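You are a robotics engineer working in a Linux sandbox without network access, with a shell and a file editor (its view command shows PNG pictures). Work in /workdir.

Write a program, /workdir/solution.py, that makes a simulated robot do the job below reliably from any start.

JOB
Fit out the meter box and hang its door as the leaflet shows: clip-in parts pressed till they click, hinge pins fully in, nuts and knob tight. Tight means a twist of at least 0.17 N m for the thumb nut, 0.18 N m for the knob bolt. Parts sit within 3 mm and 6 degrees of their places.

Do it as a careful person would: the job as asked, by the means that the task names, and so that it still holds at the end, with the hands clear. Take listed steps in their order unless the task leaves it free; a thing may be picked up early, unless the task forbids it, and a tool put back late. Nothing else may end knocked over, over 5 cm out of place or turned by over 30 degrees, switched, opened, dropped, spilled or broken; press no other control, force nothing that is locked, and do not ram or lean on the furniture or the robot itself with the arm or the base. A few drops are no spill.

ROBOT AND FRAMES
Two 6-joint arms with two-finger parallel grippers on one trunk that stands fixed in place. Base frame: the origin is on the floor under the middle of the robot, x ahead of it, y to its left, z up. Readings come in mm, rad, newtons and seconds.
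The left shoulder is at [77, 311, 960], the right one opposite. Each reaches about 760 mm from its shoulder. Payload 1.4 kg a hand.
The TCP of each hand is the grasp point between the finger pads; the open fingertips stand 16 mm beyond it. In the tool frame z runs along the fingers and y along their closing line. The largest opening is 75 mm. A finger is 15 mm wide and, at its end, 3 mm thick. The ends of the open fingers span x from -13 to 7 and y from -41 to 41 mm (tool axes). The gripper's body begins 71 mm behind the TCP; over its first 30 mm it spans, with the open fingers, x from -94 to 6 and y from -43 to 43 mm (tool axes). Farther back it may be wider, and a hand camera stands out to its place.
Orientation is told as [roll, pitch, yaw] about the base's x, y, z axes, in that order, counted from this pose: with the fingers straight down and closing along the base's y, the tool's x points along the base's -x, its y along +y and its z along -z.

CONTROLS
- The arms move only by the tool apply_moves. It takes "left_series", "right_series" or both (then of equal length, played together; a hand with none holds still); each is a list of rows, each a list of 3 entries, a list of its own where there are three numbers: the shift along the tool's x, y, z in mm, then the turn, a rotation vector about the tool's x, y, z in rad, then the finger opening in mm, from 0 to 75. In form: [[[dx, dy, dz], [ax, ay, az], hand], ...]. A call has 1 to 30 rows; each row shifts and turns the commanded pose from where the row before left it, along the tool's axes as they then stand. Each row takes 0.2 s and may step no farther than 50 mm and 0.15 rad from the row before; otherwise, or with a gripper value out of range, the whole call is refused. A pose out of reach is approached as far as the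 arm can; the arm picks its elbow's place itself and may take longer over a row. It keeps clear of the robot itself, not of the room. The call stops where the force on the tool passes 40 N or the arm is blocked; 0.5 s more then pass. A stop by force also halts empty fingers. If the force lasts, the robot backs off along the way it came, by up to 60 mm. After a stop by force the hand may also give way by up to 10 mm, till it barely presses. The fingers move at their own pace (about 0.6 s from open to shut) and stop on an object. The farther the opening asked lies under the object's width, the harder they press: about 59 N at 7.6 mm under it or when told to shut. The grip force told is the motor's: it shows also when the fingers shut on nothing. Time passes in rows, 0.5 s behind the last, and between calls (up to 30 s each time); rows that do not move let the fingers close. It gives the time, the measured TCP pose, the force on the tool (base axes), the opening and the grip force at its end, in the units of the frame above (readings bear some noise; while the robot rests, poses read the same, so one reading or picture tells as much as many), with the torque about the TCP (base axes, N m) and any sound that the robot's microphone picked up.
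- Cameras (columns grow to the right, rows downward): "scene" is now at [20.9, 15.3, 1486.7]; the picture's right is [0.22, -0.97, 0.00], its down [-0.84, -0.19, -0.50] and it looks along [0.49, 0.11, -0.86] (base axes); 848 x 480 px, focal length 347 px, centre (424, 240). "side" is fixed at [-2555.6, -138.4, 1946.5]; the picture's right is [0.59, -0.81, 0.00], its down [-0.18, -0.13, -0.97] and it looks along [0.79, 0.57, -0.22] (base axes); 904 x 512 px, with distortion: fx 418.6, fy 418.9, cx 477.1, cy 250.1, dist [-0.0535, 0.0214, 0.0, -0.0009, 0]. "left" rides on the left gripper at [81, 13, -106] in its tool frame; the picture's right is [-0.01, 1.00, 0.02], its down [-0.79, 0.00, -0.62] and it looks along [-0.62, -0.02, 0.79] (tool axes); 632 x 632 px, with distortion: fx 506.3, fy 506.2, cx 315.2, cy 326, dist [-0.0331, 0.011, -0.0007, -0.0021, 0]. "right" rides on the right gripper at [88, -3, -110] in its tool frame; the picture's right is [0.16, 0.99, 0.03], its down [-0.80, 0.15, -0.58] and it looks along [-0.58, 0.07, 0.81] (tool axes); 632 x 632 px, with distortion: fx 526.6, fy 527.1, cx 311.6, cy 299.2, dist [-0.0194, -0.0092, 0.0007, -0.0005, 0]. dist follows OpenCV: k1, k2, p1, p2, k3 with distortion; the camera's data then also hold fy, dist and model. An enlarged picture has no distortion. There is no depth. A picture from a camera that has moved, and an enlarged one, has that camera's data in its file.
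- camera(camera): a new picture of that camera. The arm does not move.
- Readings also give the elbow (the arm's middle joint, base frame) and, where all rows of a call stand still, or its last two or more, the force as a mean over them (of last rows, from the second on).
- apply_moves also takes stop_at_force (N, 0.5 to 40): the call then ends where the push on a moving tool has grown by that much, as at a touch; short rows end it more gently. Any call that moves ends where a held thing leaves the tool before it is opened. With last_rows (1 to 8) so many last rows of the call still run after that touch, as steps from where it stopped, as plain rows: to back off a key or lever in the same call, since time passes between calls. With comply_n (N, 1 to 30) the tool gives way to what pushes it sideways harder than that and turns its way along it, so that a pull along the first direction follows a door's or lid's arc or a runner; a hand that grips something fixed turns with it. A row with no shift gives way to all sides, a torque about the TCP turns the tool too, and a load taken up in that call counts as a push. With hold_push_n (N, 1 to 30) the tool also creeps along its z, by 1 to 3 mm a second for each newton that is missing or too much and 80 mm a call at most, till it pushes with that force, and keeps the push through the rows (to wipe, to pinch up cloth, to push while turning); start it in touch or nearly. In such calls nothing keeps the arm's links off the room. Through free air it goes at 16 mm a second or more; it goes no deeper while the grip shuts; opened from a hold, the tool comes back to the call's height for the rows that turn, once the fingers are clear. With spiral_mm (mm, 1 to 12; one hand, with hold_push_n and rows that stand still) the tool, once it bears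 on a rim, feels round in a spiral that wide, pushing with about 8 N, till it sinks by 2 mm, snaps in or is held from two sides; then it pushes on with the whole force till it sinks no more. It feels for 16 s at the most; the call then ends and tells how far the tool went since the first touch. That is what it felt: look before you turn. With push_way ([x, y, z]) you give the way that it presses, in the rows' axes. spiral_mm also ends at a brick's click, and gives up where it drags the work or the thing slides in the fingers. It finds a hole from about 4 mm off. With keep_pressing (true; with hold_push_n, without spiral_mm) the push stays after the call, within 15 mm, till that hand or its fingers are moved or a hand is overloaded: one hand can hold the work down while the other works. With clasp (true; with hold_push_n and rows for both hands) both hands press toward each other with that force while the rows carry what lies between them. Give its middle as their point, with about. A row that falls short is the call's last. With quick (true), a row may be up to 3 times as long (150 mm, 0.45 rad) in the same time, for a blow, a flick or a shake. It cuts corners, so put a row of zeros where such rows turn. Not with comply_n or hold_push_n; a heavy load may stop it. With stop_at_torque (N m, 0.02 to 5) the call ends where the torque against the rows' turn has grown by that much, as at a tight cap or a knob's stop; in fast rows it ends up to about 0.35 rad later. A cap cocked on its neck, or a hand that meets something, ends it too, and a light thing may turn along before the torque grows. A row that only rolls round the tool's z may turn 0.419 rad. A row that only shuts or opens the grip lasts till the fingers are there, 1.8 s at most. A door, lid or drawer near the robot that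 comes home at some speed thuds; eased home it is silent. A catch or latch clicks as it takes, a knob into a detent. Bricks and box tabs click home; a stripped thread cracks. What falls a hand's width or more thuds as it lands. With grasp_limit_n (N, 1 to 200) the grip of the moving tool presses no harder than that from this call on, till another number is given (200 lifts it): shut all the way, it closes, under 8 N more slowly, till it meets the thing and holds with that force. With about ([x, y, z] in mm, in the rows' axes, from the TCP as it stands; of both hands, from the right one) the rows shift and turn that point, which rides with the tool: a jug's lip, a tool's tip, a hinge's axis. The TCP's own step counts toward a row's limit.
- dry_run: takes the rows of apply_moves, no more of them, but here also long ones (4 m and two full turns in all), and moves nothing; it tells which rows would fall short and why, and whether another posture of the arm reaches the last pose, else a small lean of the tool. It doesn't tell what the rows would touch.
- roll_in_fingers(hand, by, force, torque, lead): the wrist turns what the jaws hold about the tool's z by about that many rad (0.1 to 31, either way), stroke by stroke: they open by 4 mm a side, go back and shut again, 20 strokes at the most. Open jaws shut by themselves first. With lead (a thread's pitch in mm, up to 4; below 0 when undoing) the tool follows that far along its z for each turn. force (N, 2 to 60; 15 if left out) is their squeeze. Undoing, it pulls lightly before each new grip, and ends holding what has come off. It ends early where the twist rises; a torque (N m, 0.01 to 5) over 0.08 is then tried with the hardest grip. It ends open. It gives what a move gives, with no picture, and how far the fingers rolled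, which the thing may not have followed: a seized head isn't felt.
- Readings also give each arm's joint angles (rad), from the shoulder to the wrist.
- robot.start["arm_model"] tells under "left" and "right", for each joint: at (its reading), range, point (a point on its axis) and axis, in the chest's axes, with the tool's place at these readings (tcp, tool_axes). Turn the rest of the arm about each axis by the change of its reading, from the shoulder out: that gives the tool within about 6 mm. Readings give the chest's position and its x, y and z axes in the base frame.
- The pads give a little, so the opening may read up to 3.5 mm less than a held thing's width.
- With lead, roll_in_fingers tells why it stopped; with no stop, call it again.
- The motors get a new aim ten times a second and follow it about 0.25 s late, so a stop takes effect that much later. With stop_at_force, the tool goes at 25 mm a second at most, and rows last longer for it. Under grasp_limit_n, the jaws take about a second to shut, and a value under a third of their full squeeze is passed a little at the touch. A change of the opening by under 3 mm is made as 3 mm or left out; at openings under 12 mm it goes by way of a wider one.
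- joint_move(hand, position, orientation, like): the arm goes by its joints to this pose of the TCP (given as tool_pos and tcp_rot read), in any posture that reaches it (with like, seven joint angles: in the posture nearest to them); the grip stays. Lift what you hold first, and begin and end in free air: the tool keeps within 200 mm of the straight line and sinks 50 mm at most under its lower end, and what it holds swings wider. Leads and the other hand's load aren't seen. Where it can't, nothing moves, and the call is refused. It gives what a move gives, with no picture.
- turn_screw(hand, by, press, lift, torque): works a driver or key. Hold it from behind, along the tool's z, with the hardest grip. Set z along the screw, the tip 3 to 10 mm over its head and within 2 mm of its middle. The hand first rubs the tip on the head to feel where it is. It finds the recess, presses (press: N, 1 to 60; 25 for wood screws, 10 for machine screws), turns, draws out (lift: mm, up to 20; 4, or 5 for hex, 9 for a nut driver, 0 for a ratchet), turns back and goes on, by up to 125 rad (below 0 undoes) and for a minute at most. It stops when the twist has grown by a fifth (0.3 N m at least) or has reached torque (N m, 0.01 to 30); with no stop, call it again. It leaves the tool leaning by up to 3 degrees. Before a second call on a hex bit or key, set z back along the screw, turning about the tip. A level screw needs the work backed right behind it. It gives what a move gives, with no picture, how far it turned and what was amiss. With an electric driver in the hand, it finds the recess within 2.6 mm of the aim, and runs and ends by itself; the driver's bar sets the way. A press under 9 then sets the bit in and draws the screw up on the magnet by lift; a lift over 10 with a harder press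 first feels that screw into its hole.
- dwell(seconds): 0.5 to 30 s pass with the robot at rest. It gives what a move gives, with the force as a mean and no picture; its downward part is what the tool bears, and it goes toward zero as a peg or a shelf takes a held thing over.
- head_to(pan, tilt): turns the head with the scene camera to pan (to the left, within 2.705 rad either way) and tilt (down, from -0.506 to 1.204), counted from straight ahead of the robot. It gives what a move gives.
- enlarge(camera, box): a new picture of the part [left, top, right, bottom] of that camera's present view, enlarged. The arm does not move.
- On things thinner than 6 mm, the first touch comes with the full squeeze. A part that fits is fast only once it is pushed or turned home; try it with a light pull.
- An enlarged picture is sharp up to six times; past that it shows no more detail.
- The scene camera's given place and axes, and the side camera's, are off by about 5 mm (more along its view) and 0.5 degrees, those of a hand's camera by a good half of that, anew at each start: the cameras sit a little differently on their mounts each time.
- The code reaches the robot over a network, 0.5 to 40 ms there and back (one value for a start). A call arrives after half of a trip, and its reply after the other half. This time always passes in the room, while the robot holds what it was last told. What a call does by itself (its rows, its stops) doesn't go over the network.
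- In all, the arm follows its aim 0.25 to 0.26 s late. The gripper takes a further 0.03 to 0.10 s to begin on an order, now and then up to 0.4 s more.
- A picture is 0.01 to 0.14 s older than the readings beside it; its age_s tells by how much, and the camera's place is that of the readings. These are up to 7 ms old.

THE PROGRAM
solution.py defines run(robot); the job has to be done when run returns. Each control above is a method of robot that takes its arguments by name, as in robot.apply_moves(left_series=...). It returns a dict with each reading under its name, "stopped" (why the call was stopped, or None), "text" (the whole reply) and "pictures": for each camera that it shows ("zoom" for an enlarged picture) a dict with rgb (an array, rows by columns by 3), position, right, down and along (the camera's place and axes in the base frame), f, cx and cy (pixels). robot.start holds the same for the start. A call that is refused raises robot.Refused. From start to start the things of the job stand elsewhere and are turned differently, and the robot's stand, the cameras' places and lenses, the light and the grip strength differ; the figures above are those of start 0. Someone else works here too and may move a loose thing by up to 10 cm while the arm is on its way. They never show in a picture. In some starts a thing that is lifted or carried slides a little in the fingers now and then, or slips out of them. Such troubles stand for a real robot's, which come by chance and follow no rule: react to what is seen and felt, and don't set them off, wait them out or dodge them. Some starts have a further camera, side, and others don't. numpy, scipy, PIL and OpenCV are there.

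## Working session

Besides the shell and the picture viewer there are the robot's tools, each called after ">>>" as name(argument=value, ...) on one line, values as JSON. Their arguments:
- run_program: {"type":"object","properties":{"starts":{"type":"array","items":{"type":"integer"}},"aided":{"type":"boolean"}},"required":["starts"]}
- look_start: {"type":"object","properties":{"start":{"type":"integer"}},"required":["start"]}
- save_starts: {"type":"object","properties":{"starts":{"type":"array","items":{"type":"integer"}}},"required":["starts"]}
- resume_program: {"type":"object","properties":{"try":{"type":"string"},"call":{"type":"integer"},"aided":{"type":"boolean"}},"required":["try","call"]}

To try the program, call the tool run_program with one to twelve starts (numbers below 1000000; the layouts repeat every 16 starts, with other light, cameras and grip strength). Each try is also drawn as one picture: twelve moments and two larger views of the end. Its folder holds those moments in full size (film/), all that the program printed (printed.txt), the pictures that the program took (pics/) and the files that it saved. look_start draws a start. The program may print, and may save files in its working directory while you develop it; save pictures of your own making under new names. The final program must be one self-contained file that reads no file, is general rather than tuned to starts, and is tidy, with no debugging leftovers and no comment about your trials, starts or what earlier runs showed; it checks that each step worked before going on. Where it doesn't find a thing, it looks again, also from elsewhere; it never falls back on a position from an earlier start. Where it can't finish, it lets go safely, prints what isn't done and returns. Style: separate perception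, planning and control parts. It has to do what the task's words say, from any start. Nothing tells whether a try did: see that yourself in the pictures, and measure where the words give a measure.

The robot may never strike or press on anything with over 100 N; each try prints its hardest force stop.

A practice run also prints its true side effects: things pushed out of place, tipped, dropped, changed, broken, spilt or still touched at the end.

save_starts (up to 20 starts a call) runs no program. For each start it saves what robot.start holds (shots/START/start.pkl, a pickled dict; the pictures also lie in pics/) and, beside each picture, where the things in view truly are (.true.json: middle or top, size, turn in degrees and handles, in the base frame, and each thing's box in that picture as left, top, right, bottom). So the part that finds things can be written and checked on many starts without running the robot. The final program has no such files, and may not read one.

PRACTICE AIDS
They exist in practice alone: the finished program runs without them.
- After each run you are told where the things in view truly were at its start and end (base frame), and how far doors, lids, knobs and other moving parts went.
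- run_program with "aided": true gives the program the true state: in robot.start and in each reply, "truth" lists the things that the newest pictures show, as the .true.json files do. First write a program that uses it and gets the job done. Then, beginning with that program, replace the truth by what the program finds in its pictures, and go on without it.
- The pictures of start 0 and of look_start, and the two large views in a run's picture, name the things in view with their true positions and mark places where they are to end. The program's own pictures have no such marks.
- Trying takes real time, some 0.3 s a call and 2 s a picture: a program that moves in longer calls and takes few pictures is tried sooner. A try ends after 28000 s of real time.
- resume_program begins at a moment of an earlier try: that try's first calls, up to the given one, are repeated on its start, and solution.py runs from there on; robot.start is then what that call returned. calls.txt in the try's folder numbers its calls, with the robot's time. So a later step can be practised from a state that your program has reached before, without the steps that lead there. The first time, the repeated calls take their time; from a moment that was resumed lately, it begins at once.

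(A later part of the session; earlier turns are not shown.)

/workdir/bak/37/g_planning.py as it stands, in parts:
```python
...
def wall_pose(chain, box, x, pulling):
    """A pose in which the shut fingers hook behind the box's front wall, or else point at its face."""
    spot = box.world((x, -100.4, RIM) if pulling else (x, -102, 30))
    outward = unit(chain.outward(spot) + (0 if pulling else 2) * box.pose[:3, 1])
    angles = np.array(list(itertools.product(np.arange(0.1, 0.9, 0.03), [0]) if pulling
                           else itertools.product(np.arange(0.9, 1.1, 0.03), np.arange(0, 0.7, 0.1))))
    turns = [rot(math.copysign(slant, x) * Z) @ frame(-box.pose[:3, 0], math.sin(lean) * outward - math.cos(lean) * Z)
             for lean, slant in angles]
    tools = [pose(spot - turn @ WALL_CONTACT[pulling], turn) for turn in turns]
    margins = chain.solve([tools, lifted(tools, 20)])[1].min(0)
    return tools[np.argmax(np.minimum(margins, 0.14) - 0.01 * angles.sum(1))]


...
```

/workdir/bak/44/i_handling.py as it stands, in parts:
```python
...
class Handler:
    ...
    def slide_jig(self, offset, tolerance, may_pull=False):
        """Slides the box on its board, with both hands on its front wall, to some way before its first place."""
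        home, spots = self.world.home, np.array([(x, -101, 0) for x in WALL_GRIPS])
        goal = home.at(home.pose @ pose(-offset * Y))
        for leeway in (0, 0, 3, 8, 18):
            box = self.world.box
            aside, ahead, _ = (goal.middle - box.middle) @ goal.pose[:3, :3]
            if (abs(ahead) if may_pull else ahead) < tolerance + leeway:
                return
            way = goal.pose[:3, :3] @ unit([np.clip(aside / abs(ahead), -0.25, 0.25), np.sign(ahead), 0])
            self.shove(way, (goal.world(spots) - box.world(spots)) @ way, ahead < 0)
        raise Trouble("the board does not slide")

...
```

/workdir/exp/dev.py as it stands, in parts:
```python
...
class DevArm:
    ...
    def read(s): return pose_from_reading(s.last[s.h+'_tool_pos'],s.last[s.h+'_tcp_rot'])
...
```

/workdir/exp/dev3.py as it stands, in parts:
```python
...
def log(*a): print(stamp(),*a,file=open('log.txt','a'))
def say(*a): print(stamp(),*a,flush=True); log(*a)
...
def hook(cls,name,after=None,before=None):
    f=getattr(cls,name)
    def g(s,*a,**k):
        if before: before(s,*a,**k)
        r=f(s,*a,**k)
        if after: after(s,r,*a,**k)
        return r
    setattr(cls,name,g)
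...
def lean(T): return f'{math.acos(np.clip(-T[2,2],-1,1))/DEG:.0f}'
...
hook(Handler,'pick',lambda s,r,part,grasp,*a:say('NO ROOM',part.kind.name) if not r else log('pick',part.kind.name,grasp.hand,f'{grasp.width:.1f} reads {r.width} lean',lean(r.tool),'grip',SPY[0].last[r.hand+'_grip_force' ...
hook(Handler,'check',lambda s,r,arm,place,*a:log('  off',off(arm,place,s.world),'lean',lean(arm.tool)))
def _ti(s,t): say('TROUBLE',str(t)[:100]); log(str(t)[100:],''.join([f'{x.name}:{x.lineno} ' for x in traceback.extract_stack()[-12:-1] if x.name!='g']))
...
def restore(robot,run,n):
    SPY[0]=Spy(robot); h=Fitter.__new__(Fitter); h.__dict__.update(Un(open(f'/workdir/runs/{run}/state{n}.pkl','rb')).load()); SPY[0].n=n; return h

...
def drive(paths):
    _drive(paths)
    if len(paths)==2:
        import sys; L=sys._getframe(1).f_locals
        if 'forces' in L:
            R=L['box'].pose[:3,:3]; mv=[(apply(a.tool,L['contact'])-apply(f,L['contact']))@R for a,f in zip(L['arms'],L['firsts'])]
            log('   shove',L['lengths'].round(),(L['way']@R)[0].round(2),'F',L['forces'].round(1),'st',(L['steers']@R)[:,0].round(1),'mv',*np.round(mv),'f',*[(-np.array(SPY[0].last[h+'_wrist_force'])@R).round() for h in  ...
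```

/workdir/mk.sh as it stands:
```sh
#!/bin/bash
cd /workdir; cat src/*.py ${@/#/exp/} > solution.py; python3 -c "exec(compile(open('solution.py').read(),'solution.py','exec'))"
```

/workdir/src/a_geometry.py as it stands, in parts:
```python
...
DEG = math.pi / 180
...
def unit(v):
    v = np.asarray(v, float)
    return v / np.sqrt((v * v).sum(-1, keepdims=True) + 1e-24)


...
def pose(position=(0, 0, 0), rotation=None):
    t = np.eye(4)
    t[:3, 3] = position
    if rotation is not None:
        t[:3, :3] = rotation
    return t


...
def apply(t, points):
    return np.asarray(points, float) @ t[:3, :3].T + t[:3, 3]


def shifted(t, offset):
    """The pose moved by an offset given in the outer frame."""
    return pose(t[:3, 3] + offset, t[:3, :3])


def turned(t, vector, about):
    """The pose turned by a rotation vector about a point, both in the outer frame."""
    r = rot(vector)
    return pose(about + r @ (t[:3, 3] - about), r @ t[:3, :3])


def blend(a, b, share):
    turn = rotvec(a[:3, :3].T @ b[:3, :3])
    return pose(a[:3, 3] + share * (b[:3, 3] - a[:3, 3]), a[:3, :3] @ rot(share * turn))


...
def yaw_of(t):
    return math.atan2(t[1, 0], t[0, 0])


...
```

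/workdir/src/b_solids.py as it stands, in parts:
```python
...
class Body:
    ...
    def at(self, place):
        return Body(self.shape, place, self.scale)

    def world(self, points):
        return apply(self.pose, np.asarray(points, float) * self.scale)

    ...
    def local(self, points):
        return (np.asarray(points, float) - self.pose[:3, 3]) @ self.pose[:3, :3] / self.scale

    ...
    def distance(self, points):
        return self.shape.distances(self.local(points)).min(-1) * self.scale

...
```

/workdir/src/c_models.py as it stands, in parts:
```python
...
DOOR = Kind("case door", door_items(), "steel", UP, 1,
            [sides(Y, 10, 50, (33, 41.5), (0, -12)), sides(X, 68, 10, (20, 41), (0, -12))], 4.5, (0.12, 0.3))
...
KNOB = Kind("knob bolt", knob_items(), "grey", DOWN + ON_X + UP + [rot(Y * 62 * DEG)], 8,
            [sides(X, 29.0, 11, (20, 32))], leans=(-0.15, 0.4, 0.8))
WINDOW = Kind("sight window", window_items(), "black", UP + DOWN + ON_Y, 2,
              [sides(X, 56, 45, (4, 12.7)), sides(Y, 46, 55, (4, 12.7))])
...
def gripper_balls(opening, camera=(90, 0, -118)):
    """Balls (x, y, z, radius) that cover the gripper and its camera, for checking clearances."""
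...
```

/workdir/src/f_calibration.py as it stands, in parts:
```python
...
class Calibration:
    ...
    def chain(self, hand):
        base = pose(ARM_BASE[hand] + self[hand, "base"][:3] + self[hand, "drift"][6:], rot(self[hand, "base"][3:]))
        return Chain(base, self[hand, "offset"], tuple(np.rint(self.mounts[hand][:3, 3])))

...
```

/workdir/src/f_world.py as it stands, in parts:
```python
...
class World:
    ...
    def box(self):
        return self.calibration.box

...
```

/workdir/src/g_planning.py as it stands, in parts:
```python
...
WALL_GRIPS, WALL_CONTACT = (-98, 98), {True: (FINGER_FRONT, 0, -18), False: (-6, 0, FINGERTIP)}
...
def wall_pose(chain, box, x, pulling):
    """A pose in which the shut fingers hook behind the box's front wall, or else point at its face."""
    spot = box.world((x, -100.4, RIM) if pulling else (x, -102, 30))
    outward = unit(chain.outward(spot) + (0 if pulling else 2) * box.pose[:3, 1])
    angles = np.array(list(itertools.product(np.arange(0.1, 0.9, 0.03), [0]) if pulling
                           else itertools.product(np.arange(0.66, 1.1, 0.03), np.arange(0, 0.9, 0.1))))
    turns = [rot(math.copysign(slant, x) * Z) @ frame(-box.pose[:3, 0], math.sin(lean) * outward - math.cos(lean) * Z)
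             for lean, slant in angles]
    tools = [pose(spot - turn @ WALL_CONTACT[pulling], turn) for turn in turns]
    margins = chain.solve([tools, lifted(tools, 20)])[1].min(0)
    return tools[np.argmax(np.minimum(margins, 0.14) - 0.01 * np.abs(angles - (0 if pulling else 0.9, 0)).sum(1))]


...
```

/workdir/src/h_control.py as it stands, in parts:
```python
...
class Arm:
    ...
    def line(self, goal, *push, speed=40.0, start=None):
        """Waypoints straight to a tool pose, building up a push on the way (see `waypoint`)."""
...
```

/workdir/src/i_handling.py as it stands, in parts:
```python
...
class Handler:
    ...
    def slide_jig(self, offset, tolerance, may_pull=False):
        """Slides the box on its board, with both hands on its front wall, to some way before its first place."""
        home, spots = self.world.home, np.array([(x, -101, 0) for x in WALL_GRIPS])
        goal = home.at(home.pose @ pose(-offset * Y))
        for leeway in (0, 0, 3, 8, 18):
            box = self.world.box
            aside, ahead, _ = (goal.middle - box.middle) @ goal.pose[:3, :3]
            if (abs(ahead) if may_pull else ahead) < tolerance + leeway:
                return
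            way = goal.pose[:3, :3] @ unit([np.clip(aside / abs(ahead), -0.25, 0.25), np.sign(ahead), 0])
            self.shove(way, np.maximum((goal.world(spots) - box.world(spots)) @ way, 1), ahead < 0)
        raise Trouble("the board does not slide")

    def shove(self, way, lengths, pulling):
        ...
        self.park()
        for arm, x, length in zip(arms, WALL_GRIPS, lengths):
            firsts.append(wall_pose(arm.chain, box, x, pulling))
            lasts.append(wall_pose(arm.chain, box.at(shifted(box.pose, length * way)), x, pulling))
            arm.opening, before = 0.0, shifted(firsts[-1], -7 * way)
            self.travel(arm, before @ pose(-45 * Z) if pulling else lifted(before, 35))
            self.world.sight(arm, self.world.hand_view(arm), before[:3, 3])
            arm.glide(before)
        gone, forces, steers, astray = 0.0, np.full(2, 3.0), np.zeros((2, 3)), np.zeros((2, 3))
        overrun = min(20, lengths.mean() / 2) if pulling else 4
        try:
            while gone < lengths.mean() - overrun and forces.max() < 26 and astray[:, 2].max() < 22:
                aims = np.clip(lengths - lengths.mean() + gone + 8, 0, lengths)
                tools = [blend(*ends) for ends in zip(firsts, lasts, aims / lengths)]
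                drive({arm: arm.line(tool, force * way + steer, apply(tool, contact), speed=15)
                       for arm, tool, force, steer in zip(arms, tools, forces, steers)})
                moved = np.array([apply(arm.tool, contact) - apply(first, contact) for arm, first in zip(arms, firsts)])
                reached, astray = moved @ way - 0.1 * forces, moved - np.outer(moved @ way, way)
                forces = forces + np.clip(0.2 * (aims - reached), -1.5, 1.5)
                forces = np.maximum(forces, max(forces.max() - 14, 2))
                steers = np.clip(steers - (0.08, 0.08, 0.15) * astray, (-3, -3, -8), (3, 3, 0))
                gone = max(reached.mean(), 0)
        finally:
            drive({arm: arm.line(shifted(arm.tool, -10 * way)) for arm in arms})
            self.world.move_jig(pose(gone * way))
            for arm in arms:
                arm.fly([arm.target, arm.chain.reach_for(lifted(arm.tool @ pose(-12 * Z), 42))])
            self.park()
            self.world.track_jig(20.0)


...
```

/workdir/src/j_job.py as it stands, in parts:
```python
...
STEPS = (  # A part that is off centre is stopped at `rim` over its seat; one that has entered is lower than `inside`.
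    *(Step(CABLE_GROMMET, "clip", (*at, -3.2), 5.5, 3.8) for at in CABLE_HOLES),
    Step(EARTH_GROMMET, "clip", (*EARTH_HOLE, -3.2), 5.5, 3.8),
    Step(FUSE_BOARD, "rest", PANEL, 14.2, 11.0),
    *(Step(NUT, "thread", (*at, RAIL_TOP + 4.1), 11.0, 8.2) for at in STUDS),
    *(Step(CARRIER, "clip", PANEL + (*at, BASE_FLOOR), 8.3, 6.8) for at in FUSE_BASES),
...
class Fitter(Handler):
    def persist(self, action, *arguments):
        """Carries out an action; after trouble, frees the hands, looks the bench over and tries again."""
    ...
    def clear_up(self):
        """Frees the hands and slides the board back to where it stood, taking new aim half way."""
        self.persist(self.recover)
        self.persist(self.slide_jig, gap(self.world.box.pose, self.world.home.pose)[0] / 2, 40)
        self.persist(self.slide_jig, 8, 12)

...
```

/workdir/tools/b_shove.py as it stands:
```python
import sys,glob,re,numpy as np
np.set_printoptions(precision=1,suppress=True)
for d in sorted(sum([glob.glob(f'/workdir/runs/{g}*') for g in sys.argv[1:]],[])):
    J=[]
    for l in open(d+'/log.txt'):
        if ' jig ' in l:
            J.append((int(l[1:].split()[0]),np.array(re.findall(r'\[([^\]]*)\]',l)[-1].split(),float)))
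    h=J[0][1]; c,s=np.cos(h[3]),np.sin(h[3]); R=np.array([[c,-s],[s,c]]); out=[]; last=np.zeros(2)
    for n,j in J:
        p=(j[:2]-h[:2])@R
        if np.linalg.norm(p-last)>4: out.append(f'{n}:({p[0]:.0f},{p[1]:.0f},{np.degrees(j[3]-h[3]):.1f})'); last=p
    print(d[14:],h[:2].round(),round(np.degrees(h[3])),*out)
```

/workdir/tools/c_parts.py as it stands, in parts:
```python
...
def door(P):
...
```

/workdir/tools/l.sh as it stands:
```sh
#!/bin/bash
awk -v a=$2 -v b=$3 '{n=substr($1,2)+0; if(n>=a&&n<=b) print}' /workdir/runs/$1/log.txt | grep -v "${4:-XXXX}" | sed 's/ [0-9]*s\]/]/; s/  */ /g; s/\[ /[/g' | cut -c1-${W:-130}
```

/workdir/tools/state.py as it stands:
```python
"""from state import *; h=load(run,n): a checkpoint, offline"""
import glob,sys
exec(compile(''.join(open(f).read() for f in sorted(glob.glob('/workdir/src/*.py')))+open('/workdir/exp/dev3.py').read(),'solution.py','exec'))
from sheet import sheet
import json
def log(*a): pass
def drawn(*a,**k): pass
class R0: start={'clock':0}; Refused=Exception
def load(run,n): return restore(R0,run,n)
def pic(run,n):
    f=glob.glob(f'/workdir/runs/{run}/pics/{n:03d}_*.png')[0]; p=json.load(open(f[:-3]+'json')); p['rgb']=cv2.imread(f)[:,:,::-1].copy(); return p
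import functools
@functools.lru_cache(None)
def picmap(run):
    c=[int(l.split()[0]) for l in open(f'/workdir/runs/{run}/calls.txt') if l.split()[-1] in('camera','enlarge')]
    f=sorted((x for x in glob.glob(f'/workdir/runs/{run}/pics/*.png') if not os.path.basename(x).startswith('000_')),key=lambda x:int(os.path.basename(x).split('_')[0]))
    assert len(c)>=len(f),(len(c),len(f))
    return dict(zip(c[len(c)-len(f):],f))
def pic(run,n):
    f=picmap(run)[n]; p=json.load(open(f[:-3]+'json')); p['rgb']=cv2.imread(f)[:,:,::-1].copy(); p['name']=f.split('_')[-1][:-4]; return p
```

```bash
cd /workdir && W=190 tools/l.sh 054_start54 251 440 'sight\|SAVED\|recheck\|find\|survey' | sed 's/shove//; s/\. / /g; s/\.\]/]/g'
```

```text
[251] jig 0.55 n1200 [-0.4 -0.4 0 ] [0 0 0] [508.5 55.81 772.83 -1.44 0.93]
[251] found [-14 -157] 7.7
[257] jig 0.54 n1200 [-0.4 -0.4 0 ] [0 0 0.1] [508.53 55.86 772.83 -1.43 0.93]
[276]  [83 59] 0.32 F [3 3] st [0 0] mv [8 -2 -18] [7 -3 -6] f [1 8 -1] [0 4 -2] [([495.0, 353.0, 781.0], 90.0, 0)]
[277]  [83 59] 0.32 F [4.5 3.2] st [-0.6 -0.6] mv [8 -3 -17] [4 -3 -5] f [-1 9 1] [-0 3 2] [([495.0, 353.0, 781.0], 90.0, 0)]
[278]  [83 59] 0.32 F [6 3.5] st [-1.2 -1 ] mv [6 -3 -17] [1 -3 -3] f [-2 10 3] [-0 3 2] [([495.0, 353.0, 781.0], 90.0, 0)]
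[279]  [83 59] 0.32 F [7.5 4.1] st [-1.8 -1.1] mv [7 -3 -17] [1 -3 -2] f [-0 13 2] [1 5 2] [([495.0, 353.0, 781.0], 90.0, 0)]
[280]  [83 59] 0.32 F [9 4.7] st [-2.3 -1.2] mv [6 -3 -17] [1 -3 -3] f [-0 13 1] [-1 7 -1] [([495.0, 353.0, 781.0], 90.0, 0)]
[281]  [83 59] 0.32 F [10.5 5.3] st [-2.8 -1.4] mv [10 26 9] [3 16 14] f [1 11 1] [-1 2 0] [([535.0, 350.0, 781.0], 87.0, 0)]
[282]  [83 59] 0.32 F [9.1 3.8] st [-2.9 -1.2] mv [2 27 -15] [11 16 -6] f [1 11 -0] [-0 3 -0] [([535.0, 350.0, 781.0], 87.0, 0)]
[283]  [83 59] 0.32 F [10.6 3.6] st [-2.4 -1.6] mv [8 26 -12] [9 17 -3] f [1 12 1] [-1 2 2] [([535.0, 350.0, 781.0], 87.0, 0)]
[284]  [83 59] 0.32 F [12.1 3.5] st [-2.4 -1.8] mv [10 25 -12] [3 17 -1] f [1 15 2] [-1 4 1] [([536.0, 350.0, 781.0], 87.0, 0)]
[285]  [83 59] 0.32 F [13.6 3.8] st [-2.4 -1.6] mv [22 55 21] [2 25 8] f [-0 8 2] [-0 1 1] [([577.0, 345.0, 781.0], 84.0, 0)]
[286]  [83 59] 0.32 F [12.1 2.6] st [-2.6 -1.2] mv [12 57 -6] [13 36 -3] f [1 11 -0] [-1 1 -1] [([578.0, 345.0, 781.0], 84.0, 0)]
[287]  [83 59] 0.32 F [12.9 2.4] st [-2.1 -1.2] mv [16 56 -11] [12 36 -6] f [2 12 -1] [-1 5 -1] [([578.0, 345.0, 781.0], 84.0, 0)]
[288]  [83 59] 0.32 F [14.4 3.4] st [-1.9 -1.2] mv [38 95 35] [16 49 3] f [1 8 -2] [-0 1 1] [([627.0, 351.0, 781.0], 80.0, 0)]
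[289]  [83 59] 0.32 F [12.9 2 ] st [-2.3 -1.1] mv [36 89 43] [13 40 3] f [-0 -0 0] [1 -2 2] [([627.0, 351.0, 781.0], 80.0, 0)]
[301] jig 0.57 n1200 [0.3 -0.1 0 ] [0 0 0.1] [590.42 55.2 772.83 -1.61 0.93]
[308]  [55 62] 0.18 F [3 3] st [0 0] mv [3 -4 -9] [9 -5 -18] f [-0 4 -2] [-1 7 -0] [([627.0, 351.0, 781.0], 80.0, 0)]
[309]  [55 62] 0.18 F [4.5 4.5] st [-0.3 -0.7] mv [3 -4 -9] [9 -5 -18] f [0 8 3] [0 8 1] [([627.0, 351.0, 781.0], 80.0, 0)]
[310]  [55 62] 0.18 F [6 6] st [-0.5 -1.5] mv [2 -4 -8] [10 -5 -18] f [-0 8 2] [-1 8 2] [([627.0, 351.0, 781.0], 80.0, 0)]
[311]  [55 62] 0.18 F [7.5 7.5] st [-0.8 -2.3] mv [5 10 6] [-4 13 4] f [-0 4 2] [0 5 3] [([637.0, 352.0, 781.0], 81.0, 0)]
[312]  [55 62] 0.18 F [6.4 7.5] st [-1 -1.9] mv [3 12 -5] [3 15 -8] f [0 8 -1] [-1 11 -1] [([638.0, 352.0, 781.0], 81.0, 0)]
[313]  [55 62] 0.18 F [7.1 9 ] st [-1.1 -1.9] mv [3 12 -6] [4 15 -10] f [0 10 -0] [-1 13 0] [([638.0, 352.0, 781.0], 81.0, 0)]
[314]  [55 62] 0.18 F [8.4 10.5] st [-1.1 -2 ] mv [7 34 20] [9 42 14] f [-0 5 1] [0 7 1] [([654.0, 352.0, 781.0], 83.0, 0)]
[315]  [55 62] 0.18 F [6.9 9 ] st [-1.2 -2.1] mv [4 34 -14] [16 42 -13] f [-1 7 -0] [-3 12 -3] [([654.0, 352.0, 781.0], 83.0, 0)]
[316]  [55 62] 0.18 F [8.4 10.2] st [-1 -2.7] mv [11 49 3] [3 59 9] f [-0 7 -0] [-1 7 1] [([665.0, 353.0, 781.0], 84.0, 0)]
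[317]  [55 62] 0.18 F [7.1 8.7] st [-1.2 -2.1] mv [10 49 -9] [17 59 -7] f [0 11 0] [-3 10 -0] [([665.0, 353.0, 781.0], 84.0, 0)]
[318]  [55 62] 0.18 F [8.2 8.8] st [-1.2 -2.6] mv [9 39 -9] [15 49 -4] f [0 -1 0] [1 -2 0] [([665.0, 353.0, 781.0], 84.0, 0)]
[330] jig 0.58 n1200 [0.2 -0.1 0 ] [0 0 0.1] [648.37 54.63 772.83 -1.54 0.93]
[330] CHECKPOINT end 168s real 7s cpu
[330] home off [-13 -7] 1.6 168s real 7s cpu
[337]  [142 147] 0.06 F [3 3] st [0 0] mv [1 -1 0] [-1 -0 3] f [-2 -7 0] [2 -8 1] [([665.0, 353.0, 781.0], 84.0, 0)]
[338]  [142 147] 0.06 F [3.9 4.5] st [-0.1 0.1] mv [1 -2 0] [-1 -2 4] f [-0 -6 2] [0 -8 0] [([665.0, 353.0, 781.0], 84.0, 0)]
[339]  [142 147] 0.06 F [4.8 6 ] st [-0.2 0.2] mv [2 -2 1] [-2 -2 5] f [-0 -10 -1] [3 -10 -0] [([665.0, 353.0, 781.0], 84.0, 0)]
[340]  [142 147] 0.06 F [5.9 7.5] st [-0.3 0.3] mv [2 -1 2] [-2 -2 5] f [0 -7 1] [1 -9 -5] [([665.0, 353.0, 781.0], 84.0, 0)]
[341]  [142 147] 0.06 F [7.2 9 ] st [-0.5 0.5] mv [2 -1 2] [-3 -2 5] f [-0 -8 -1] [0 -9 -4] [([665.0, 353.0, 781.0], 84.0, 0)]
[342]  [142 147] 0.06 F [8.3 10.5] st [-0.6 0.7] mv [2 -12 1] [-2 -13 3] f [1 -4 -2] [-1 -6 -5] [([665.0, 353.0, 781.0], 84.0, 0)]
[343]  [142 147] 0.06 F [7.4 10.5] st [-0.7 1 ] mv [2 -12 1] [-3 -15 2] f [-1 -10 -0] [0 -9 -2] [([665.0, 353.0, 781.0], 84.0, 0)]
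[344]  [142 147] 0.06 F [8.4 12 ] st [-0.7 1.3] mv [5 -37 1] [7 -54 -2] f [-1 -4 -2] [2 -6 -5] [([647.0, 336.0, 781.0], 79.0, 0)]
[345]  [142 147] 0.06 F [6.9 10.5] st [-1 1] mv [4 -48 1] [6 -67 -3] f [-1 -8 -0] [3 -11 -2] [([647.0, 336.0, 781.0], 79.0, 0)]
[346]  [142 147] 0.06 F [7.5 9 ] st [-1.1 0.8] mv [4 -47 1] [6 -67 -4] f [-0 -9 -1] [2 -11 -0] [([646.0, 336.0, 781.0], 79.0, 0)]
[347]  [142 147] 0.06 F [9 9] st [-1.2 0.6] mv [2 -80 2] [8 -88 -3] f [0 -6 -2] [2 -6 -1] [([591.0, 345.0, 781.0], 82.0, 0)]
[348]  [142 147] 0.06 F [7.5 7.5] st [-1 0.4] mv [2 -82 2] [7 -90 -3] f [1 -7 -4] [-1 -8 -1] [([591.0, 345.0, 781.0], 82.0, 0)]
[349]  [142 147] 0.06 F [9 8.3] st [-0.8 0.2] mv [2 -87 2] [8 -96 -3] f [1 -8 -1] [0 -11 1] [([590.0, 345.0, 781.0], 82.0, 0)]
[350]  [142 147] 0.06 F [9.9 8.4] st [-0.6 0 ] mv [1 -119 0] [7 -115 -2] f [-0 -6 -1] [1 -4 0] [([537.0, 353.0, 781.0], 86.0, 0)]
[351]  [142 147] 0.06 F [8.4 6.9] st [-0.1 -0 ] mv [1 -126 -0] [7 -119 -1] f [4 -11 -2] [2 -11 1] [([530.0, 353.0, 781.0], 87.0, 0)]
[352]  [142 147] 0.06 F [7.8 8.4] st [0.4 -0 ] mv [1 -129 -0] [7 -123 -1] f [1 -9 -4] [1 -11 3] [([530.0, 353.0, 781.0], 87.0, 0)]
[353]  [142 147] 0.06 F [7.6 9.9] st [0.9 -0 ] mv [-1 -119 -4] [7 -109 -4] f [2 2 -0] [0 -1 0] [([530.0, 353.0, 781.0], 87.0, 0)]
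[365] jig 0.58 n1200 [-0 0.1 0 ] [0 0 -0.1] [528.26 55 772.83 -1.49 0.93]
[365] pulled [-13 -136] 4.7
[371] jig 0.59 n1200 [-0.1 0.1 0 ] [0 0 -0.1] [528.26 55.01 772.83 -1.49 0.93]
[390]  [69 55] 0.28 F [3 3] st [0 0] mv [6 -3 -16] [7 -2 -5] f [1 8 -0] [-1 5 -1] [([530.0, 353.0, 781.0], 87.0, 0)]
[391]  [69 55] 0.28 F [4.5 3.3] st [-0.5 -0.6] mv [6 -3 -15] [2 -3 -4] f [1 7 4] [-1 4 1] [([530.0, 353.0, 781.0], 87.0, 0)]
[392]  [69 55] 0.28 F [6 3.8] st [-1 -0.8] mv [5 -3 -14] [2 -3 -4] f [-1 9 0] [-1 5 1] [([530.0, 353.0, 781.0], 87.0, 0)]
[393]  [69 55] 0.28 F [7.5 4.4] st [-1.5 -1 ] mv [5 -4 -15] [2 -2 -4] f [-0 11 -0] [0 5 -0] [([530.0, 353.0, 781.0], 87.0, 0)]
[394]  [69 55] 0.28 F [9 5] st [-2 -1.2] mv [5 -4 -15] [2 -2 -4] f [0 13 1] [0 5 1] [([530.0, 353.0, 781.0], 87.0, 0)]
[395]  [69 55] 0.28 F [10.5 5.6] st [-2.4 -1.5] mv [6 33 19] [-1 22 19] f [0 9 -0] [0 1 1] [([580.0, 347.0, 781.0], 83.0, 0)]
[396]  [69 55] 0.28 F [9 4.1] st [-2.2 -0.9] mv [2 34 -12] [16 21 -11] f [3 10 0] [-0 3 -2] [([580.0, 347.0, 781.0], 83.0, 0)]
[397]  [69 55] 0.28 F [10.5 4.7] st [-1.6 -1.6] mv [9 33 -11] [13 21 -11] f [2 13 -2] [-0 7 -1] [([580.0, 347.0, 781.0], 83.0, 0)]
[398]  [69 55] 0.28 F [12 5.8] st [-1.5 -2.1] mv [23 101 74] [-1 47 24] f [-0 -0 1] [1 3 1] [([630.0, 337.0, 781.0], 79.0, 0)]
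[399]  [69 55] 0.28 F [10.5 4.3] st [-1.1 -1 ] mv [21 98 82] [-3 37 22] f [-1 -1 -0] [1 -1 2] [([630.0, 337.0, 781.0], 79.0, 0)]
[411] jig 0.60 n1200 [0.4 0.1 0 ] [0 0 0] [590.42 40.75 772.83 -1.62 0.93]
[418]  [52 60] -0.09 F [3 3] st [0 0] mv [-4 -4 -8] [1 -4 -16] f [-0 5 -1] [-1 7 -0] [([630.0, 337.0, 781.0], 79.0, 0)]
[419]  [52 60] -0.09 F [4.4 4.5] st [0.3 -0 ] mv [-2 -4 -8] [2 -4 -16] f [-0 5 0] [-1 7 3] [([630.0, 337.0, 781.0], 79.0, 0)]
[420]  [52 60] -0.09 F [5.9 6 ] st [0.5 -0.1] mv [-2 -4 -8] [1 -4 -16] f [-0 7 1] [2 9 -0] [([630.0, 337.0, 781.0], 79.0, 0)]
[421]  [52 60] -0.09 F [7.4 7.5] st [0.7 -0.2] mv [-2 -4 -7] [2 -3 -15] f [1 9 1] [-1 10 2] [([631.0, 337.0, 781.0], 79.0, 0)]
[422]  [52 60] -0.09 F [8.9 9 ] st [0.9 -0.3] mv [0 21 18] [-6 22 9] f [-0 4 1] [1 6 2] [([653.0, 337.0, 781.0], 80.0, 0)]
[423]  [52 60] -0.09 F [7.4 7.5] st [0.7 0.1] mv [-6 23 -6] [0 26 -11] f [1 7 -1] [-1 8 -0] [([655.0, 336.0, 781.0], 80.0, 0)]
[424]  [52 60] -0.09 F [7.6 9 ] st [1.1 -0.1] mv [-4 23 -9] [-4 25 -10] f [0 7 -0] [-3 15 -1] [([655.0, 336.0, 781.0], 80.0, 0)]
[425]  [52 60] -0.09 F [8.5 10.5] st [1.2 0 ] mv [2 38 13] [-3 42 4] f [-1 4 -0] [-1 8 1] [([665.0, 337.0, 781.0], 81.0, 0)]
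[426]  [52 60] -0.09 F [7 9.5] st [0.8 -0 ] mv [-6 37 -10] [-6 42 -10] f [1 8 -2] [-1 13 -0] [([665.0, 337.0, 781.0], 81.0, 0)]
[427]  [52 60] -0.09 F [8.1 11 ] st [1 0.2] mv [-1 52 9] [-2 62 7] f [1 3 2] [-0 7 1] [([673.0, 334.0, 781.0], 83.0, 0)]
[428]  [52 60] -0.09 F [6.6 9.5] st [0.7 -0.1] mv [-2 43 9] [-0 51 4] f [-1 -3 0] [1 -2 0] [([674.0, 334.0, 781.0], 83.0, 0)]
[440] jig 0.58 n1200 [0.2 0.1 0 ] [0 0 -0] [652.79 35.91 772.83 -1.56 0.93]
[440] CHECKPOINT end 392s real 13s cpu
[440] home off [7 -2] 0.7 392s real 13s cpu
```

```bash
cd /workdir && PYTHONPATH=. python3 - <<'E'
from tools.ed import *
f='src/i_handling.py'
sub(f,'''np.maximum((goal.world(spots) - box.world(spots)) @ way, 1), ahead < 0)''','''(goal.world(spots) - box.world(spots)) @ way, ahead < 0)''',1)
sub(f,'''(goal.middle - box.middle) @ goal.pose[:3, :3]''','''(goal.middle - box.middle) @ box.pose[:3, :3]''',1)
sub(f,'''way = goal.pose[:3, :3] @ unit([np.clip(aside / abs(ahead), -0.25, 0.25)''','''way = box.pose[:3, :3] @ unit([np.clip(aside / abs(ahead), -0.22, 0.22)''',1)
s=open(f).read()
a=s.index('        gone, forces, steers, astray = 0.0'); b=s.index('        finally:\n            drive({arm: arm.line(shifted(arm.tool, -10')
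s=s[:a]+'''        gone, force, lags, steers, astray = 0.0, 3.0, lengths, np.zeros((2, 3)), np.zeros((2, 3))
        overrun = min(20, lengths.mean() / 2) if pulling else 4
        try:
            while gone < lengths.mean() - overrun and force < 22 and astray[:, 2].max() < 22:
                share = min((gone + 8) / lengths.mean(), 1)
                forces = force + np.clip(0.4 * (lags - lags.mean()), -0.3 * force, 0.3 * force)
                tools = [blend(first, last, share) for first, last in zip(firsts, lasts)]
                drive({arm: arm.line(tool, push * way + steer, apply(tool, contact), speed=15)
                       for arm, tool, push, steer in zip(arms, tools, forces, steers)})
                moved = np.array([apply(arm.tool, contact) - apply(first, contact) for arm, first in zip(arms, firsts)])
                reached, astray = moved @ way - 0.1 * forces, moved - np.outer(moved @ way, way)
                force = max(force + np.clip(0.2 * (share * lengths - reached).mean(), -1.5, 1.5), 2)
                steers = np.clip(steers - (0.08, 0.08, 0.15) * astray, (-3, -3, -8), (3, 3, 0))
                gone, lags = max(reached.mean(), 0), lengths - reached
'''+s[b:]
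open(f,'w').write(s)
sub('src/g_planning.py','''0.01 * np.abs(angles - (0 if pulling else 0.9, 0)).sum(1))''','''0.01 * angles.sum(1))''',1)
E
awk 'length>120 {print FILENAME": "FNR": "length}' src/*.py; for b in 36 37 38 39 40 41; do grep -n "angles - (\|0.66" bak/$b/g_planning.py | cut -c1-150 | sed "s/^/$b /"; done
cat > exp/p1.py <<'E'
def run(robot):
    h=restore(robot,'053_start54',233); w=h.world
    rep=lambda t:say(t,w.home.local(w.box.pose[:3,3])[:2].round(),round((yaw_of(w.box.pose)-yaw_of(w.home.pose))/DEG,1))
    h.clear_up()
    for k in range(3):
        h.persist(lambda: h.slide_jig(150, 25, may_pull=True)); rep('pulled')
        h.clear_up()
E
./mk.sh dev3.py p1.py
```

```text
38 327:                           else itertools.product(np.arange(0.66, 1.1, 0.03), np.arange(0, 0.9, 0.1))))
38 332:    return tools[np.argmax(np.minimum(margins, 0.14) - 0.01 * np.abs(angles - (0 if pulling else 0.9, 0)).sum(1))]
39 328:                           else itertools.product(np.arange(0.66, 1.1, 0.03), np.arange(0, 0.9, 0.1))))
39 333:    return tools[np.argmax(np.minimum(margins, 0.14) - 0.01 * np.abs(angles - (0 if pulling else 0.9, 0)).sum(1))]
40 328:                           else itertools.product(np.arange(0.66, 1.1, 0.03), np.arange(0, 0.9, 0.1))))
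40 333:    return tools[np.argmax(np.minimum(margins, 0.14) - 0.01 * np.abs(angles - (0 if pulling else 0.9, 0)).sum(1))]
41 328:                           else itertools.product(np.arange(0.66, 1.1, 0.03), np.arange(0, 0.9, 0.1))))
41 333:    return tools[np.argmax(np.minimum(margins, 0.14) - 0.01 * np.abs(angles - (0 if pulling else 0.9, 0)).sum(1))]
```

>>> resume_program(try="053_start54", call=233, aided=true)

```text
start 54: the program ran to its end; ended at 972 s after 417 calls; force stops 0; side effects: none; picture: runs/055_start54/film.png
truly, at the start (base frame, mm): fuse board middle [781.0, -334.0, 770.0], turned 148.0 degrees; case door middle [680.0, 341.0, 781.0], turned 82.0 degrees; hinge pin middle [501.0, 402.0, 782.0], turned 93.0 degrees; hinge pin middle [546.0, 402.0, 782.0], turned 93.0 degrees; cable grommet middle [451.0, 69.0, 755.0], turned 175.0 degrees; cable grommet middle [541.0, 214.0, 769.0], turned 115.0 degrees; earth grommet middle [490.0, 220.0, 769.0], turned -126.0 degrees; thumb nut middle [464.0, -130.0, 757.0], turned -89.0 degrees; thumb nut middle [556.0, -411.0, 755.0], turned 66.0 degrees; fuse carrier middle [498.0, -391.0, 763.0], turned -90.0 degrees; fuse carrier middle [480.0, -317.0, 768.0], turned 172.0 degrees; fuse carrier middle [487.0, -240.0, 768.0], turned 71.0 degrees; neutral link middle [535.0, -356.0, 770.0], turned -80.0 degrees; main switch middle [624.0, -339.0, 770.0], turned 2.0 degrees; electric meter middle [516.0, -181.0, 777.0], turned -101.0 degrees; terminal cover middle [549.0, -289.0, 769.0], turned 39.0 degrees
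truly, at the end (base frame, mm): fuse board middle [783.0, -328.0, 770.0], turned 149.0 degrees; case door middle [674.0, 346.0, 781.0], turned 83.0 degrees; hinge pin middle [495.0, 403.0, 782.0], turned 180.0 degrees; hinge pin middle [540.0, 405.0, 782.0], turned -180.0 degrees; cable grommet middle [515.0, 272.0, 769.0], turned 101.0 degrees; cable grommet middle [536.0, 218.0, 769.0], turned 116.0 degrees; earth grommet middle [485.0, 222.0, 769.0], turned -125.0 degrees; thumb nut middle [513.0, -57.0, 769.0], turned 130.0 degrees; thumb nut middle [574.0, -345.0, 769.0], turned -134.0 degrees; fuse carrier middle [519.0, -106.0, 776.0], turned 121.0 degrees; fuse carrier middle [518.0, 6.0, 776.0], turned 151.0 degrees; fuse carrier middle [488.0, -238.0, 768.0], turned 77.0 degrees; neutral link middle [536.0, -353.0, 770.0], turned -79.0 degrees; main switch middle [628.0, -334.0, 770.0], turned 2.0 degrees; electric meter middle [517.0, -178.0, 777.0], turned -100.0 degrees; terminal cover middle [551.0, -285.0, 769.0], turned 40.0 degrees
[313 510s] home off [-5. 11.] -1.2 154s real 5s cpu
[350 570s] pulled [  -2. -138.] -1.6
[425 664s] home off [-4.  5.] -0.3 388s real 11s cpu
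[463 726s] pulled [  -6. -160.] 2.1
[539 820s] home off [-3. -6.] 0.6 600s real 16s cpu
[574 879s] pulled [   4. -154.] -1.9
[650 972s] home off [-6. -1.] 0.8 799s real 22s cpu
```

```bash
cd /workdir && cat > tools/b_shove2.py <<'E'
"""per shove: lengths, steps, max force, tip excursions (x, z)"""
import sys,glob,re,numpy as np
for f in sorted(sum((glob.glob(f'/workdir/runs/{r}_*/log.txt') for r in sys.argv[1:]),[])):
    S={}
    for l in open(f):
        if ' shove ' in l:
            A=[np.array(x.split(),float) for x in re.findall(r'\[([-\d. ]+)\]',l)[:5]]; S.setdefault(tuple(A[0]),[]).append(A)
    o=f.split('/')[3]
    for k,R in S.items():
        mv=np.array([[a[3],a[4]] for a in R[:-1]]); F=np.array([a[1] for a in R])
        o+=f" | {'pull' if mv[-1,:,1].mean()<0 else 'push'} {k[0]:.0f},{k[1]:.0f}>{abs(mv[-1,0,1]):.0f},{abs(mv[-1,1,1]):.0f} F{F.max():.0f} x{np.abs(mv[:,:,0]).max():.0f} z{mv[:,:,2].min():.0f}..{mv[:,:,2].max():.0f}"
    print(o)
E
python3 tools/b_shove2.py 054 055; python3 tools/b_shove.py 055
```

```text
054_start54 | push 83,59>95,49 F14 x38 z-18..35 | push 55,62>49,59 F10 x17 z-18..20 | pull 142,147>129,123 F12 x8 z-4..5 | push 69,55>101,47 F12 x23 z-16..74 | push 52,60>52,62 F11 x6 z-16..18 | pull 147,149>136,133 F11 x10 z-3..3 | push 78,63>69,48 F12 x12 z-16..23 | push 67,74>73,80 F12 x9 z-16..21
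055_start54 | push 84,60>95,71 F12 x21 z-4..17 | push 50,49>66,61 F10 x11 z-3..9 | pull 162,158>138,145 F11 x9 z-4..7 | push 62,67>61,62 F10 x6 z-2..8 | push 54,57>65,65 F10 x7 z-3..13 | pull 156,155>157,153 F12 x7 z-5..7 | push 77,71>89,82 F11 x11 z-3..12 | push 52,51>50,50 F10 x12 z-4..14 | pull 144,146>132,146 F11 x4 z-4..6 | push 68,75>67,73 F9 x11 z-2..10 | push 63,62>65,66 F10 x11 z-3..12
055_start54 [509.  56.] -83 282:(20,87,-6.9) 313:(29,154,-8.6) 350:(14,16,-9.2) 396:(23,80,-8.6) 425:(29,149,-8.0) 463:(8,-3,-5.2) 512:(20,85,-6.9) 539:(29,138,-6.9) 574:(17,1,-9.2) 621:(17,74,-6.9) 650:(26,143,-6.9)
```

```bash
cd /workdir && PYTHONPATH=. python3 - <<'E'
from tools.ed import *
sub('src/i_handling.py','''overrun = min(20, lengths.mean() / 2) if pulling else 4''','''overrun = min(20 if pulling else 9, lengths.mean() / 2)''',1)
E
cd tools; export OMP_NUM_THREADS=1; cat > t1.py <<'E'
from state import *
h=load('053_start54',1691); w=h.world; door=[p for p in w.parts if p.kind is DOOR][0].body
for arm,x in zip(h.arms.values(),WALL_GRIPS):
    t=wall_pose(arm.chain,w.box,x,False); b=gripper_balls(0,arm.chain.camera); d=door.distance(apply(t,b[:,:3]))-b[:,3]
    print(lean(t),d.min(),b[d.argmin()], [round(float((p.body.distance(apply(t,b[:,:3]))-b[:,3]).min())) for p in w.parts if p.kind in(KNOB,WINDOW)])
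E
python3 t1.py; cd ..
cat > exp/p1.py <<'E'
def run(robot):
    h=restore(robot,'053_start75',826); w=h.world
    for st in STEPS[6:13]: h.persist(h.carry_out,st)
    say('done')
E
./mk.sh dev3.py p1.py
```

```text
38 -4.775364940177207 [-20.95   0.36  -1.     0.  ] [81, 48]
38 -4.876260229824197 [-20.95  -5.52  -1.     0.  ] [84, 48]
```

>>> resume_program(try="053_start75", call=826, aided=true)

```text
start 75: the program crashed; ended at 1979 s after 463 calls; force stops 0; side effects: meter fuse1 is still touched; meter parts board hangs over the edge; picture: runs/056_start75/film.png
truly, at the start (base frame, mm): fuse board middle [682.0, -81.0, 769.0], turned 86.0 degrees; case door middle [576.0, 460.0, 780.0], turned 99.0 degrees; hinge pin middle [382.0, 512.0, 781.0], turned 99.0 degrees; hinge pin middle [427.0, 517.0, 781.0], turned 99.0 degrees; cable grommet middle [353.0, 386.0, 758.0], turned -83.0 degrees; cable grommet middle [384.0, 70.0, 754.0], turned -168.0 degrees; earth grommet middle [417.0, 191.0, 768.0], turned -127.0 degrees; thumb nut middle [425.0, 258.0, 768.0], turned -95.0 degrees; thumb nut middle [401.0, -32.0, 754.0], turned -51.0 degrees; fuse carrier middle [479.0, -76.0, 775.0], turned -7.0 degrees; fuse carrier middle [431.0, -128.0, 767.0], turned 118.0 degrees; neutral link middle [453.0, -201.0, 769.0], turned -95.0 degrees; main switch middle [570.0, -221.0, 769.0], turned -150.0 degrees; electric meter middle [552.0, -38.0, 776.0], turned 5.0 degrees; terminal cover middle [555.0, -140.0, 768.0], turned 139.0 degrees; sight window middle [437.0, 66.0, 766.0], turned 113.0 degrees
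truly, at the end (base frame, mm): fuse board middle [502.0, 151.0, 788.0], turned -88.0 degrees; case door middle [495.0, 438.0, 780.0], turned 95.0 degrees; hinge pin middle [305.0, 505.0, 781.0], turned -179.0 degrees; hinge pin middle [350.0, 507.0, 781.0], turned -179.0 degrees; cable grommet middle [417.0, 65.0, 776.0], turned 0.0 degrees; cable grommet middle [410.0, 231.0, 776.0], turned -48.0 degrees; earth grommet middle [412.0, 188.0, 776.0], turned 26.0 degrees; thumb nut middle [463.0, 237.0, 790.0], turned -1.0 degrees; thumb nut middle [471.0, 63.0, 790.0], turned -83.0 degrees; fuse carrier middle [359.0, -157.0, 775.0], turned -94.0 degrees; fuse carrier middle [526.0, 123.0, 821.0], turned 92.0 degrees; fuse carrier middle [340.0, 338.0, 775.0], turned 62.0 degrees; neutral link middle [324.0, -212.0, 769.0], turned -99.0 degrees; main switch middle [439.0, -240.0, 769.0], turned -156.0 degrees; electric meter middle [435.0, -57.0, 776.0], turned 1.0 degrees; terminal cover middle [430.0, -158.0, 768.0], turned 134.0 degrees
[839 1440s] CRASH TypeError("<lambda>() got an unexpected keyword argument 'margin'")
[883 1503s] CRASH TypeError("<lambda>() got an unexpected keyword argument 'margin'")
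[926 1554s] CRASH TypeError("<lambda>() got an unexpected keyword argument 'margin'")
[968 1602s] CRASH TypeError("<lambda>() got an unexpected keyword argument 'margin'")
[1006 1643s] CRASH TypeError("<lambda>() got an unexpected keyword argument 'margin'")
[1046 1690s] CRASH TypeError("<lambda>() got an unexpected keyword argument 'margin'")
[1088 1749s] CRASH TypeError("<lambda>() got an unexpected keyword argument 'margin'")
[1127 1791s] CRASH TypeError("<lambda>() got an unexpected keyword argument 'margin'")
[1173 1852s] CRASH TypeError("<lambda>() got an unexpected keyword argument 'margin'")
[1212 1894s] CRASH TypeError("<lambda>() got an unexpected keyword argument 'margin'")
[1250 1936s] CRASH TypeError("<lambda>() got an unexpected keyword argument 'margin'")
[1289 1979s] CRASH TypeError("<lambda>() got an unexpected keyword argument 'margin'")
[1289 1979s] TROUBLE <lambda>() got an unexpected keyword argument 'margin'
Traceback (most recent call last):
  File "solution.py", line 2948, in run
    for st in STEPS[6:13]: h.persist(h.carry_out,st)
                           ~~~~~~~~~^^^^^^^^^^^^^^^^
  File "solution.py", line 2918, in <lambda>
    Fitter.persist=lambda s,f,*a:_persist(s,_loud(f),*a)
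                                 ~~~~~~~~^^^^^^^^^^^^^^^
  File "solution.py", line 2596, in persist
    raise Trouble(str(trouble))
<run_path>.Trouble: <lambda>() got an unexpected keyword argument 'margin'
```

```bash
cd /workdir && W=150 tools/l.sh 056_start75 826 880 'sight \|home\|SAVED\|run:\|jig \|survey' | head -60; python3 tools/b_clip.py 056 2>&1 | grep -v ": $"
```

```text
[830] part fuse carrier 0.61 n167 [-0.5 0.7 1. ] [-0.2 -1.8 1. ]
[830] part fuse carrier 0.50 n186 [0.5 0.2 0. ] [-1.6 -1. 0.9]
[832] part fuse carrier 0.64 n147 [-0.2 -0.2 0.1] [-0.3 -0.6 0. ]
[835] load 0.67 n97 [0.5 -1.2 -1.1] [-2.2 -1.3 -0.2] w 9.6 near 0.64
[835] pick fuse carrier left 10.4 reads 9.6 lean 15 grip 50.4 tip [0. 0.7 18.8] plan [0. -0.5 20.7]
[837] load 0.62 n97 [0.2 0. -0.1] [0.1 1.8 0.1] w 9.4 near 0.63
[837] off [-4.6 -1. 9.2] [-1. 0.8 0.7] lean 11
[839] load 0.55 n97 [0.9 -0.1 -0.4] [-0. 1.2 0.1] w 9.4 near 0.55
[839] CRASH TypeError("<lambda>() got an unexpected keyword argument 'margin'")
[839] Traceback (most recent call last):
[866] recheck fuse carrier [358. -17. 775.] 0.54 0.49 n241 [-1.1 1.6 -0.1] [-0.7 -1.8 0.4]
[869] part fuse carrier 0.60 n210 [-0.8 0.6 0.2] [-0.5 0.4 0.5]
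[875] part fuse carrier 0.62 n210 [0.2 -0.4 0.4] [-0.4 0.9 0.5]
[878] load 0.67 n186 [0.7 0.6 -0.8] [-0.4 0.8 0.2] w 27.4 near 0.67
[878] pick fuse carrier left 28.3 reads 27.4 lean 14 grip 51.0 tip [-0.1 -0.2 20.2] plan [0.5 -0. 20.7]
```

```bash
cd /workdir && PYTHONPATH=. python3 - <<'E'
from tools.ed import *
sub('exp/dev3.py',"hook(Handler,'check',lambda s,r,arm,place,*a:","hook(Handler,'check',lambda s,r,arm,place,*a,**k:",1)
f='src/g_planning.py'
sub(f,"else (x, -102, 30))","else (x, -105, 28))",1)
sub(f,"np.arange(0.66, 1.1, 0.03)","np.arange(0.7, 1.1, 0.03)",1)
sub(f,"or else point at its face.","or else lie against its front.",1)
E
cat > exp/p1.py <<'E'
RG=np.random.default_rng(5); SP=set()
def spoil(s,r,arm,place,height,axis=None):
    if height==18 and arm.part not in SP:
        SP.add(arm.part); sg=RG.choice([-1,1]); ray=unit(arm.load.middle-arm.chain.camera)
        arm.load=arm.load.at(shifted(turned(arm.load.pose,RG.choice([-1,1])*5*DEG*Y,arm.load.middle),sg*4.0*ray)); log('SPOILT',sg)
hook(Handler,'hover',spoil)
def run(robot):
    h=restore(robot,'053_start75',826); w=h.world
    for st in STEPS[6:13]: h.persist(h.carry_out,st)
    say('done')
E
./mk.sh dev3.py p1.py
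```

```text
(no output)
```

>>> resume_program(try="053_start75", call=826, aided=true)

```text
start 75: the program ran to its end; ended at 2125 s after 536 calls; force stops 1, the hardest at 41 N; side effects: meter parts board hangs over the edge; the hand isn't clear of meter dial; picture: runs/057_start75/film.png
truly, at the start (base frame, mm): fuse board middle [682.0, -81.0, 769.0], turned 86.0 degrees; case door middle [576.0, 460.0, 780.0], turned 99.0 degrees; hinge pin middle [382.0, 512.0, 781.0], turned 99.0 degrees; hinge pin middle [427.0, 517.0, 781.0], turned 99.0 degrees; cable grommet middle [353.0, 386.0, 758.0], turned -83.0 degrees; cable grommet middle [384.0, 70.0, 754.0], turned -168.0 degrees; earth grommet middle [417.0, 191.0, 768.0], turned -127.0 degrees; thumb nut middle [425.0, 258.0, 768.0], turned -95.0 degrees; thumb nut middle [401.0, -32.0, 754.0], turned -51.0 degrees; fuse carrier middle [479.0, -76.0, 775.0], turned -7.0 degrees; fuse carrier middle [431.0, -128.0, 767.0], turned 118.0 degrees; neutral link middle [453.0, -201.0, 769.0], turned -95.0 degrees; main switch middle [570.0, -221.0, 769.0], turned -150.0 degrees; electric meter middle [552.0, -38.0, 776.0], turned 5.0 degrees; terminal cover middle [555.0, -140.0, 768.0], turned 139.0 degrees; sight window middle [437.0, 66.0, 766.0], turned 113.0 degrees
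truly, at the end (base frame, mm): fuse board middle [502.0, 151.0, 788.0], turned -88.0 degrees; case door middle [495.0, 438.0, 780.0], turned 95.0 degrees; cable grommet middle [417.0, 65.0, 776.0], turned 1.0 degrees; cable grommet middle [410.0, 231.0, 776.0], turned -48.0 degrees; earth grommet middle [412.0, 188.0, 776.0], turned 26.0 degrees; thumb nut middle [463.0, 237.0, 790.0], turned 0.0 degrees; thumb nut middle [471.0, 64.0, 790.0], turned -82.0 degrees; fuse carrier middle [530.0, 63.0, 802.0], turned -88.0 degrees; fuse carrier middle [528.0, 93.0, 803.0], turned 92.0 degrees; fuse carrier middle [527.0, 124.0, 803.0], turned -88.0 degrees; neutral link middle [468.0, 115.0, 792.0], turned -88.0 degrees; main switch middle [522.0, 236.0, 801.0], turned -88.0 degrees; electric meter middle [503.0, 179.0, 799.0], turned -88.0 degrees; terminal cover middle [474.0, 178.0, 797.0], turned 92.0 degrees; sight window middle [327.0, 56.0, 766.0], turned 109.0 degrees; meter case middle [484.0, 151.0, 803.0], turned -87.0 degrees
[869 1475s] TROUBLE the fuse carrier does not click
[907 1519s] TROUBLE the fingers shut to 34.6 mm on the 28.3 mm of the fuse carrier
[1088 1752s] TROUBLE the neutral link does not click
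[1162 1833s] TROUBLE stopped in row 3 (left hand): the force on the tool passed its limit at 41 N (the readings are from 
[1362 2125s] done
```

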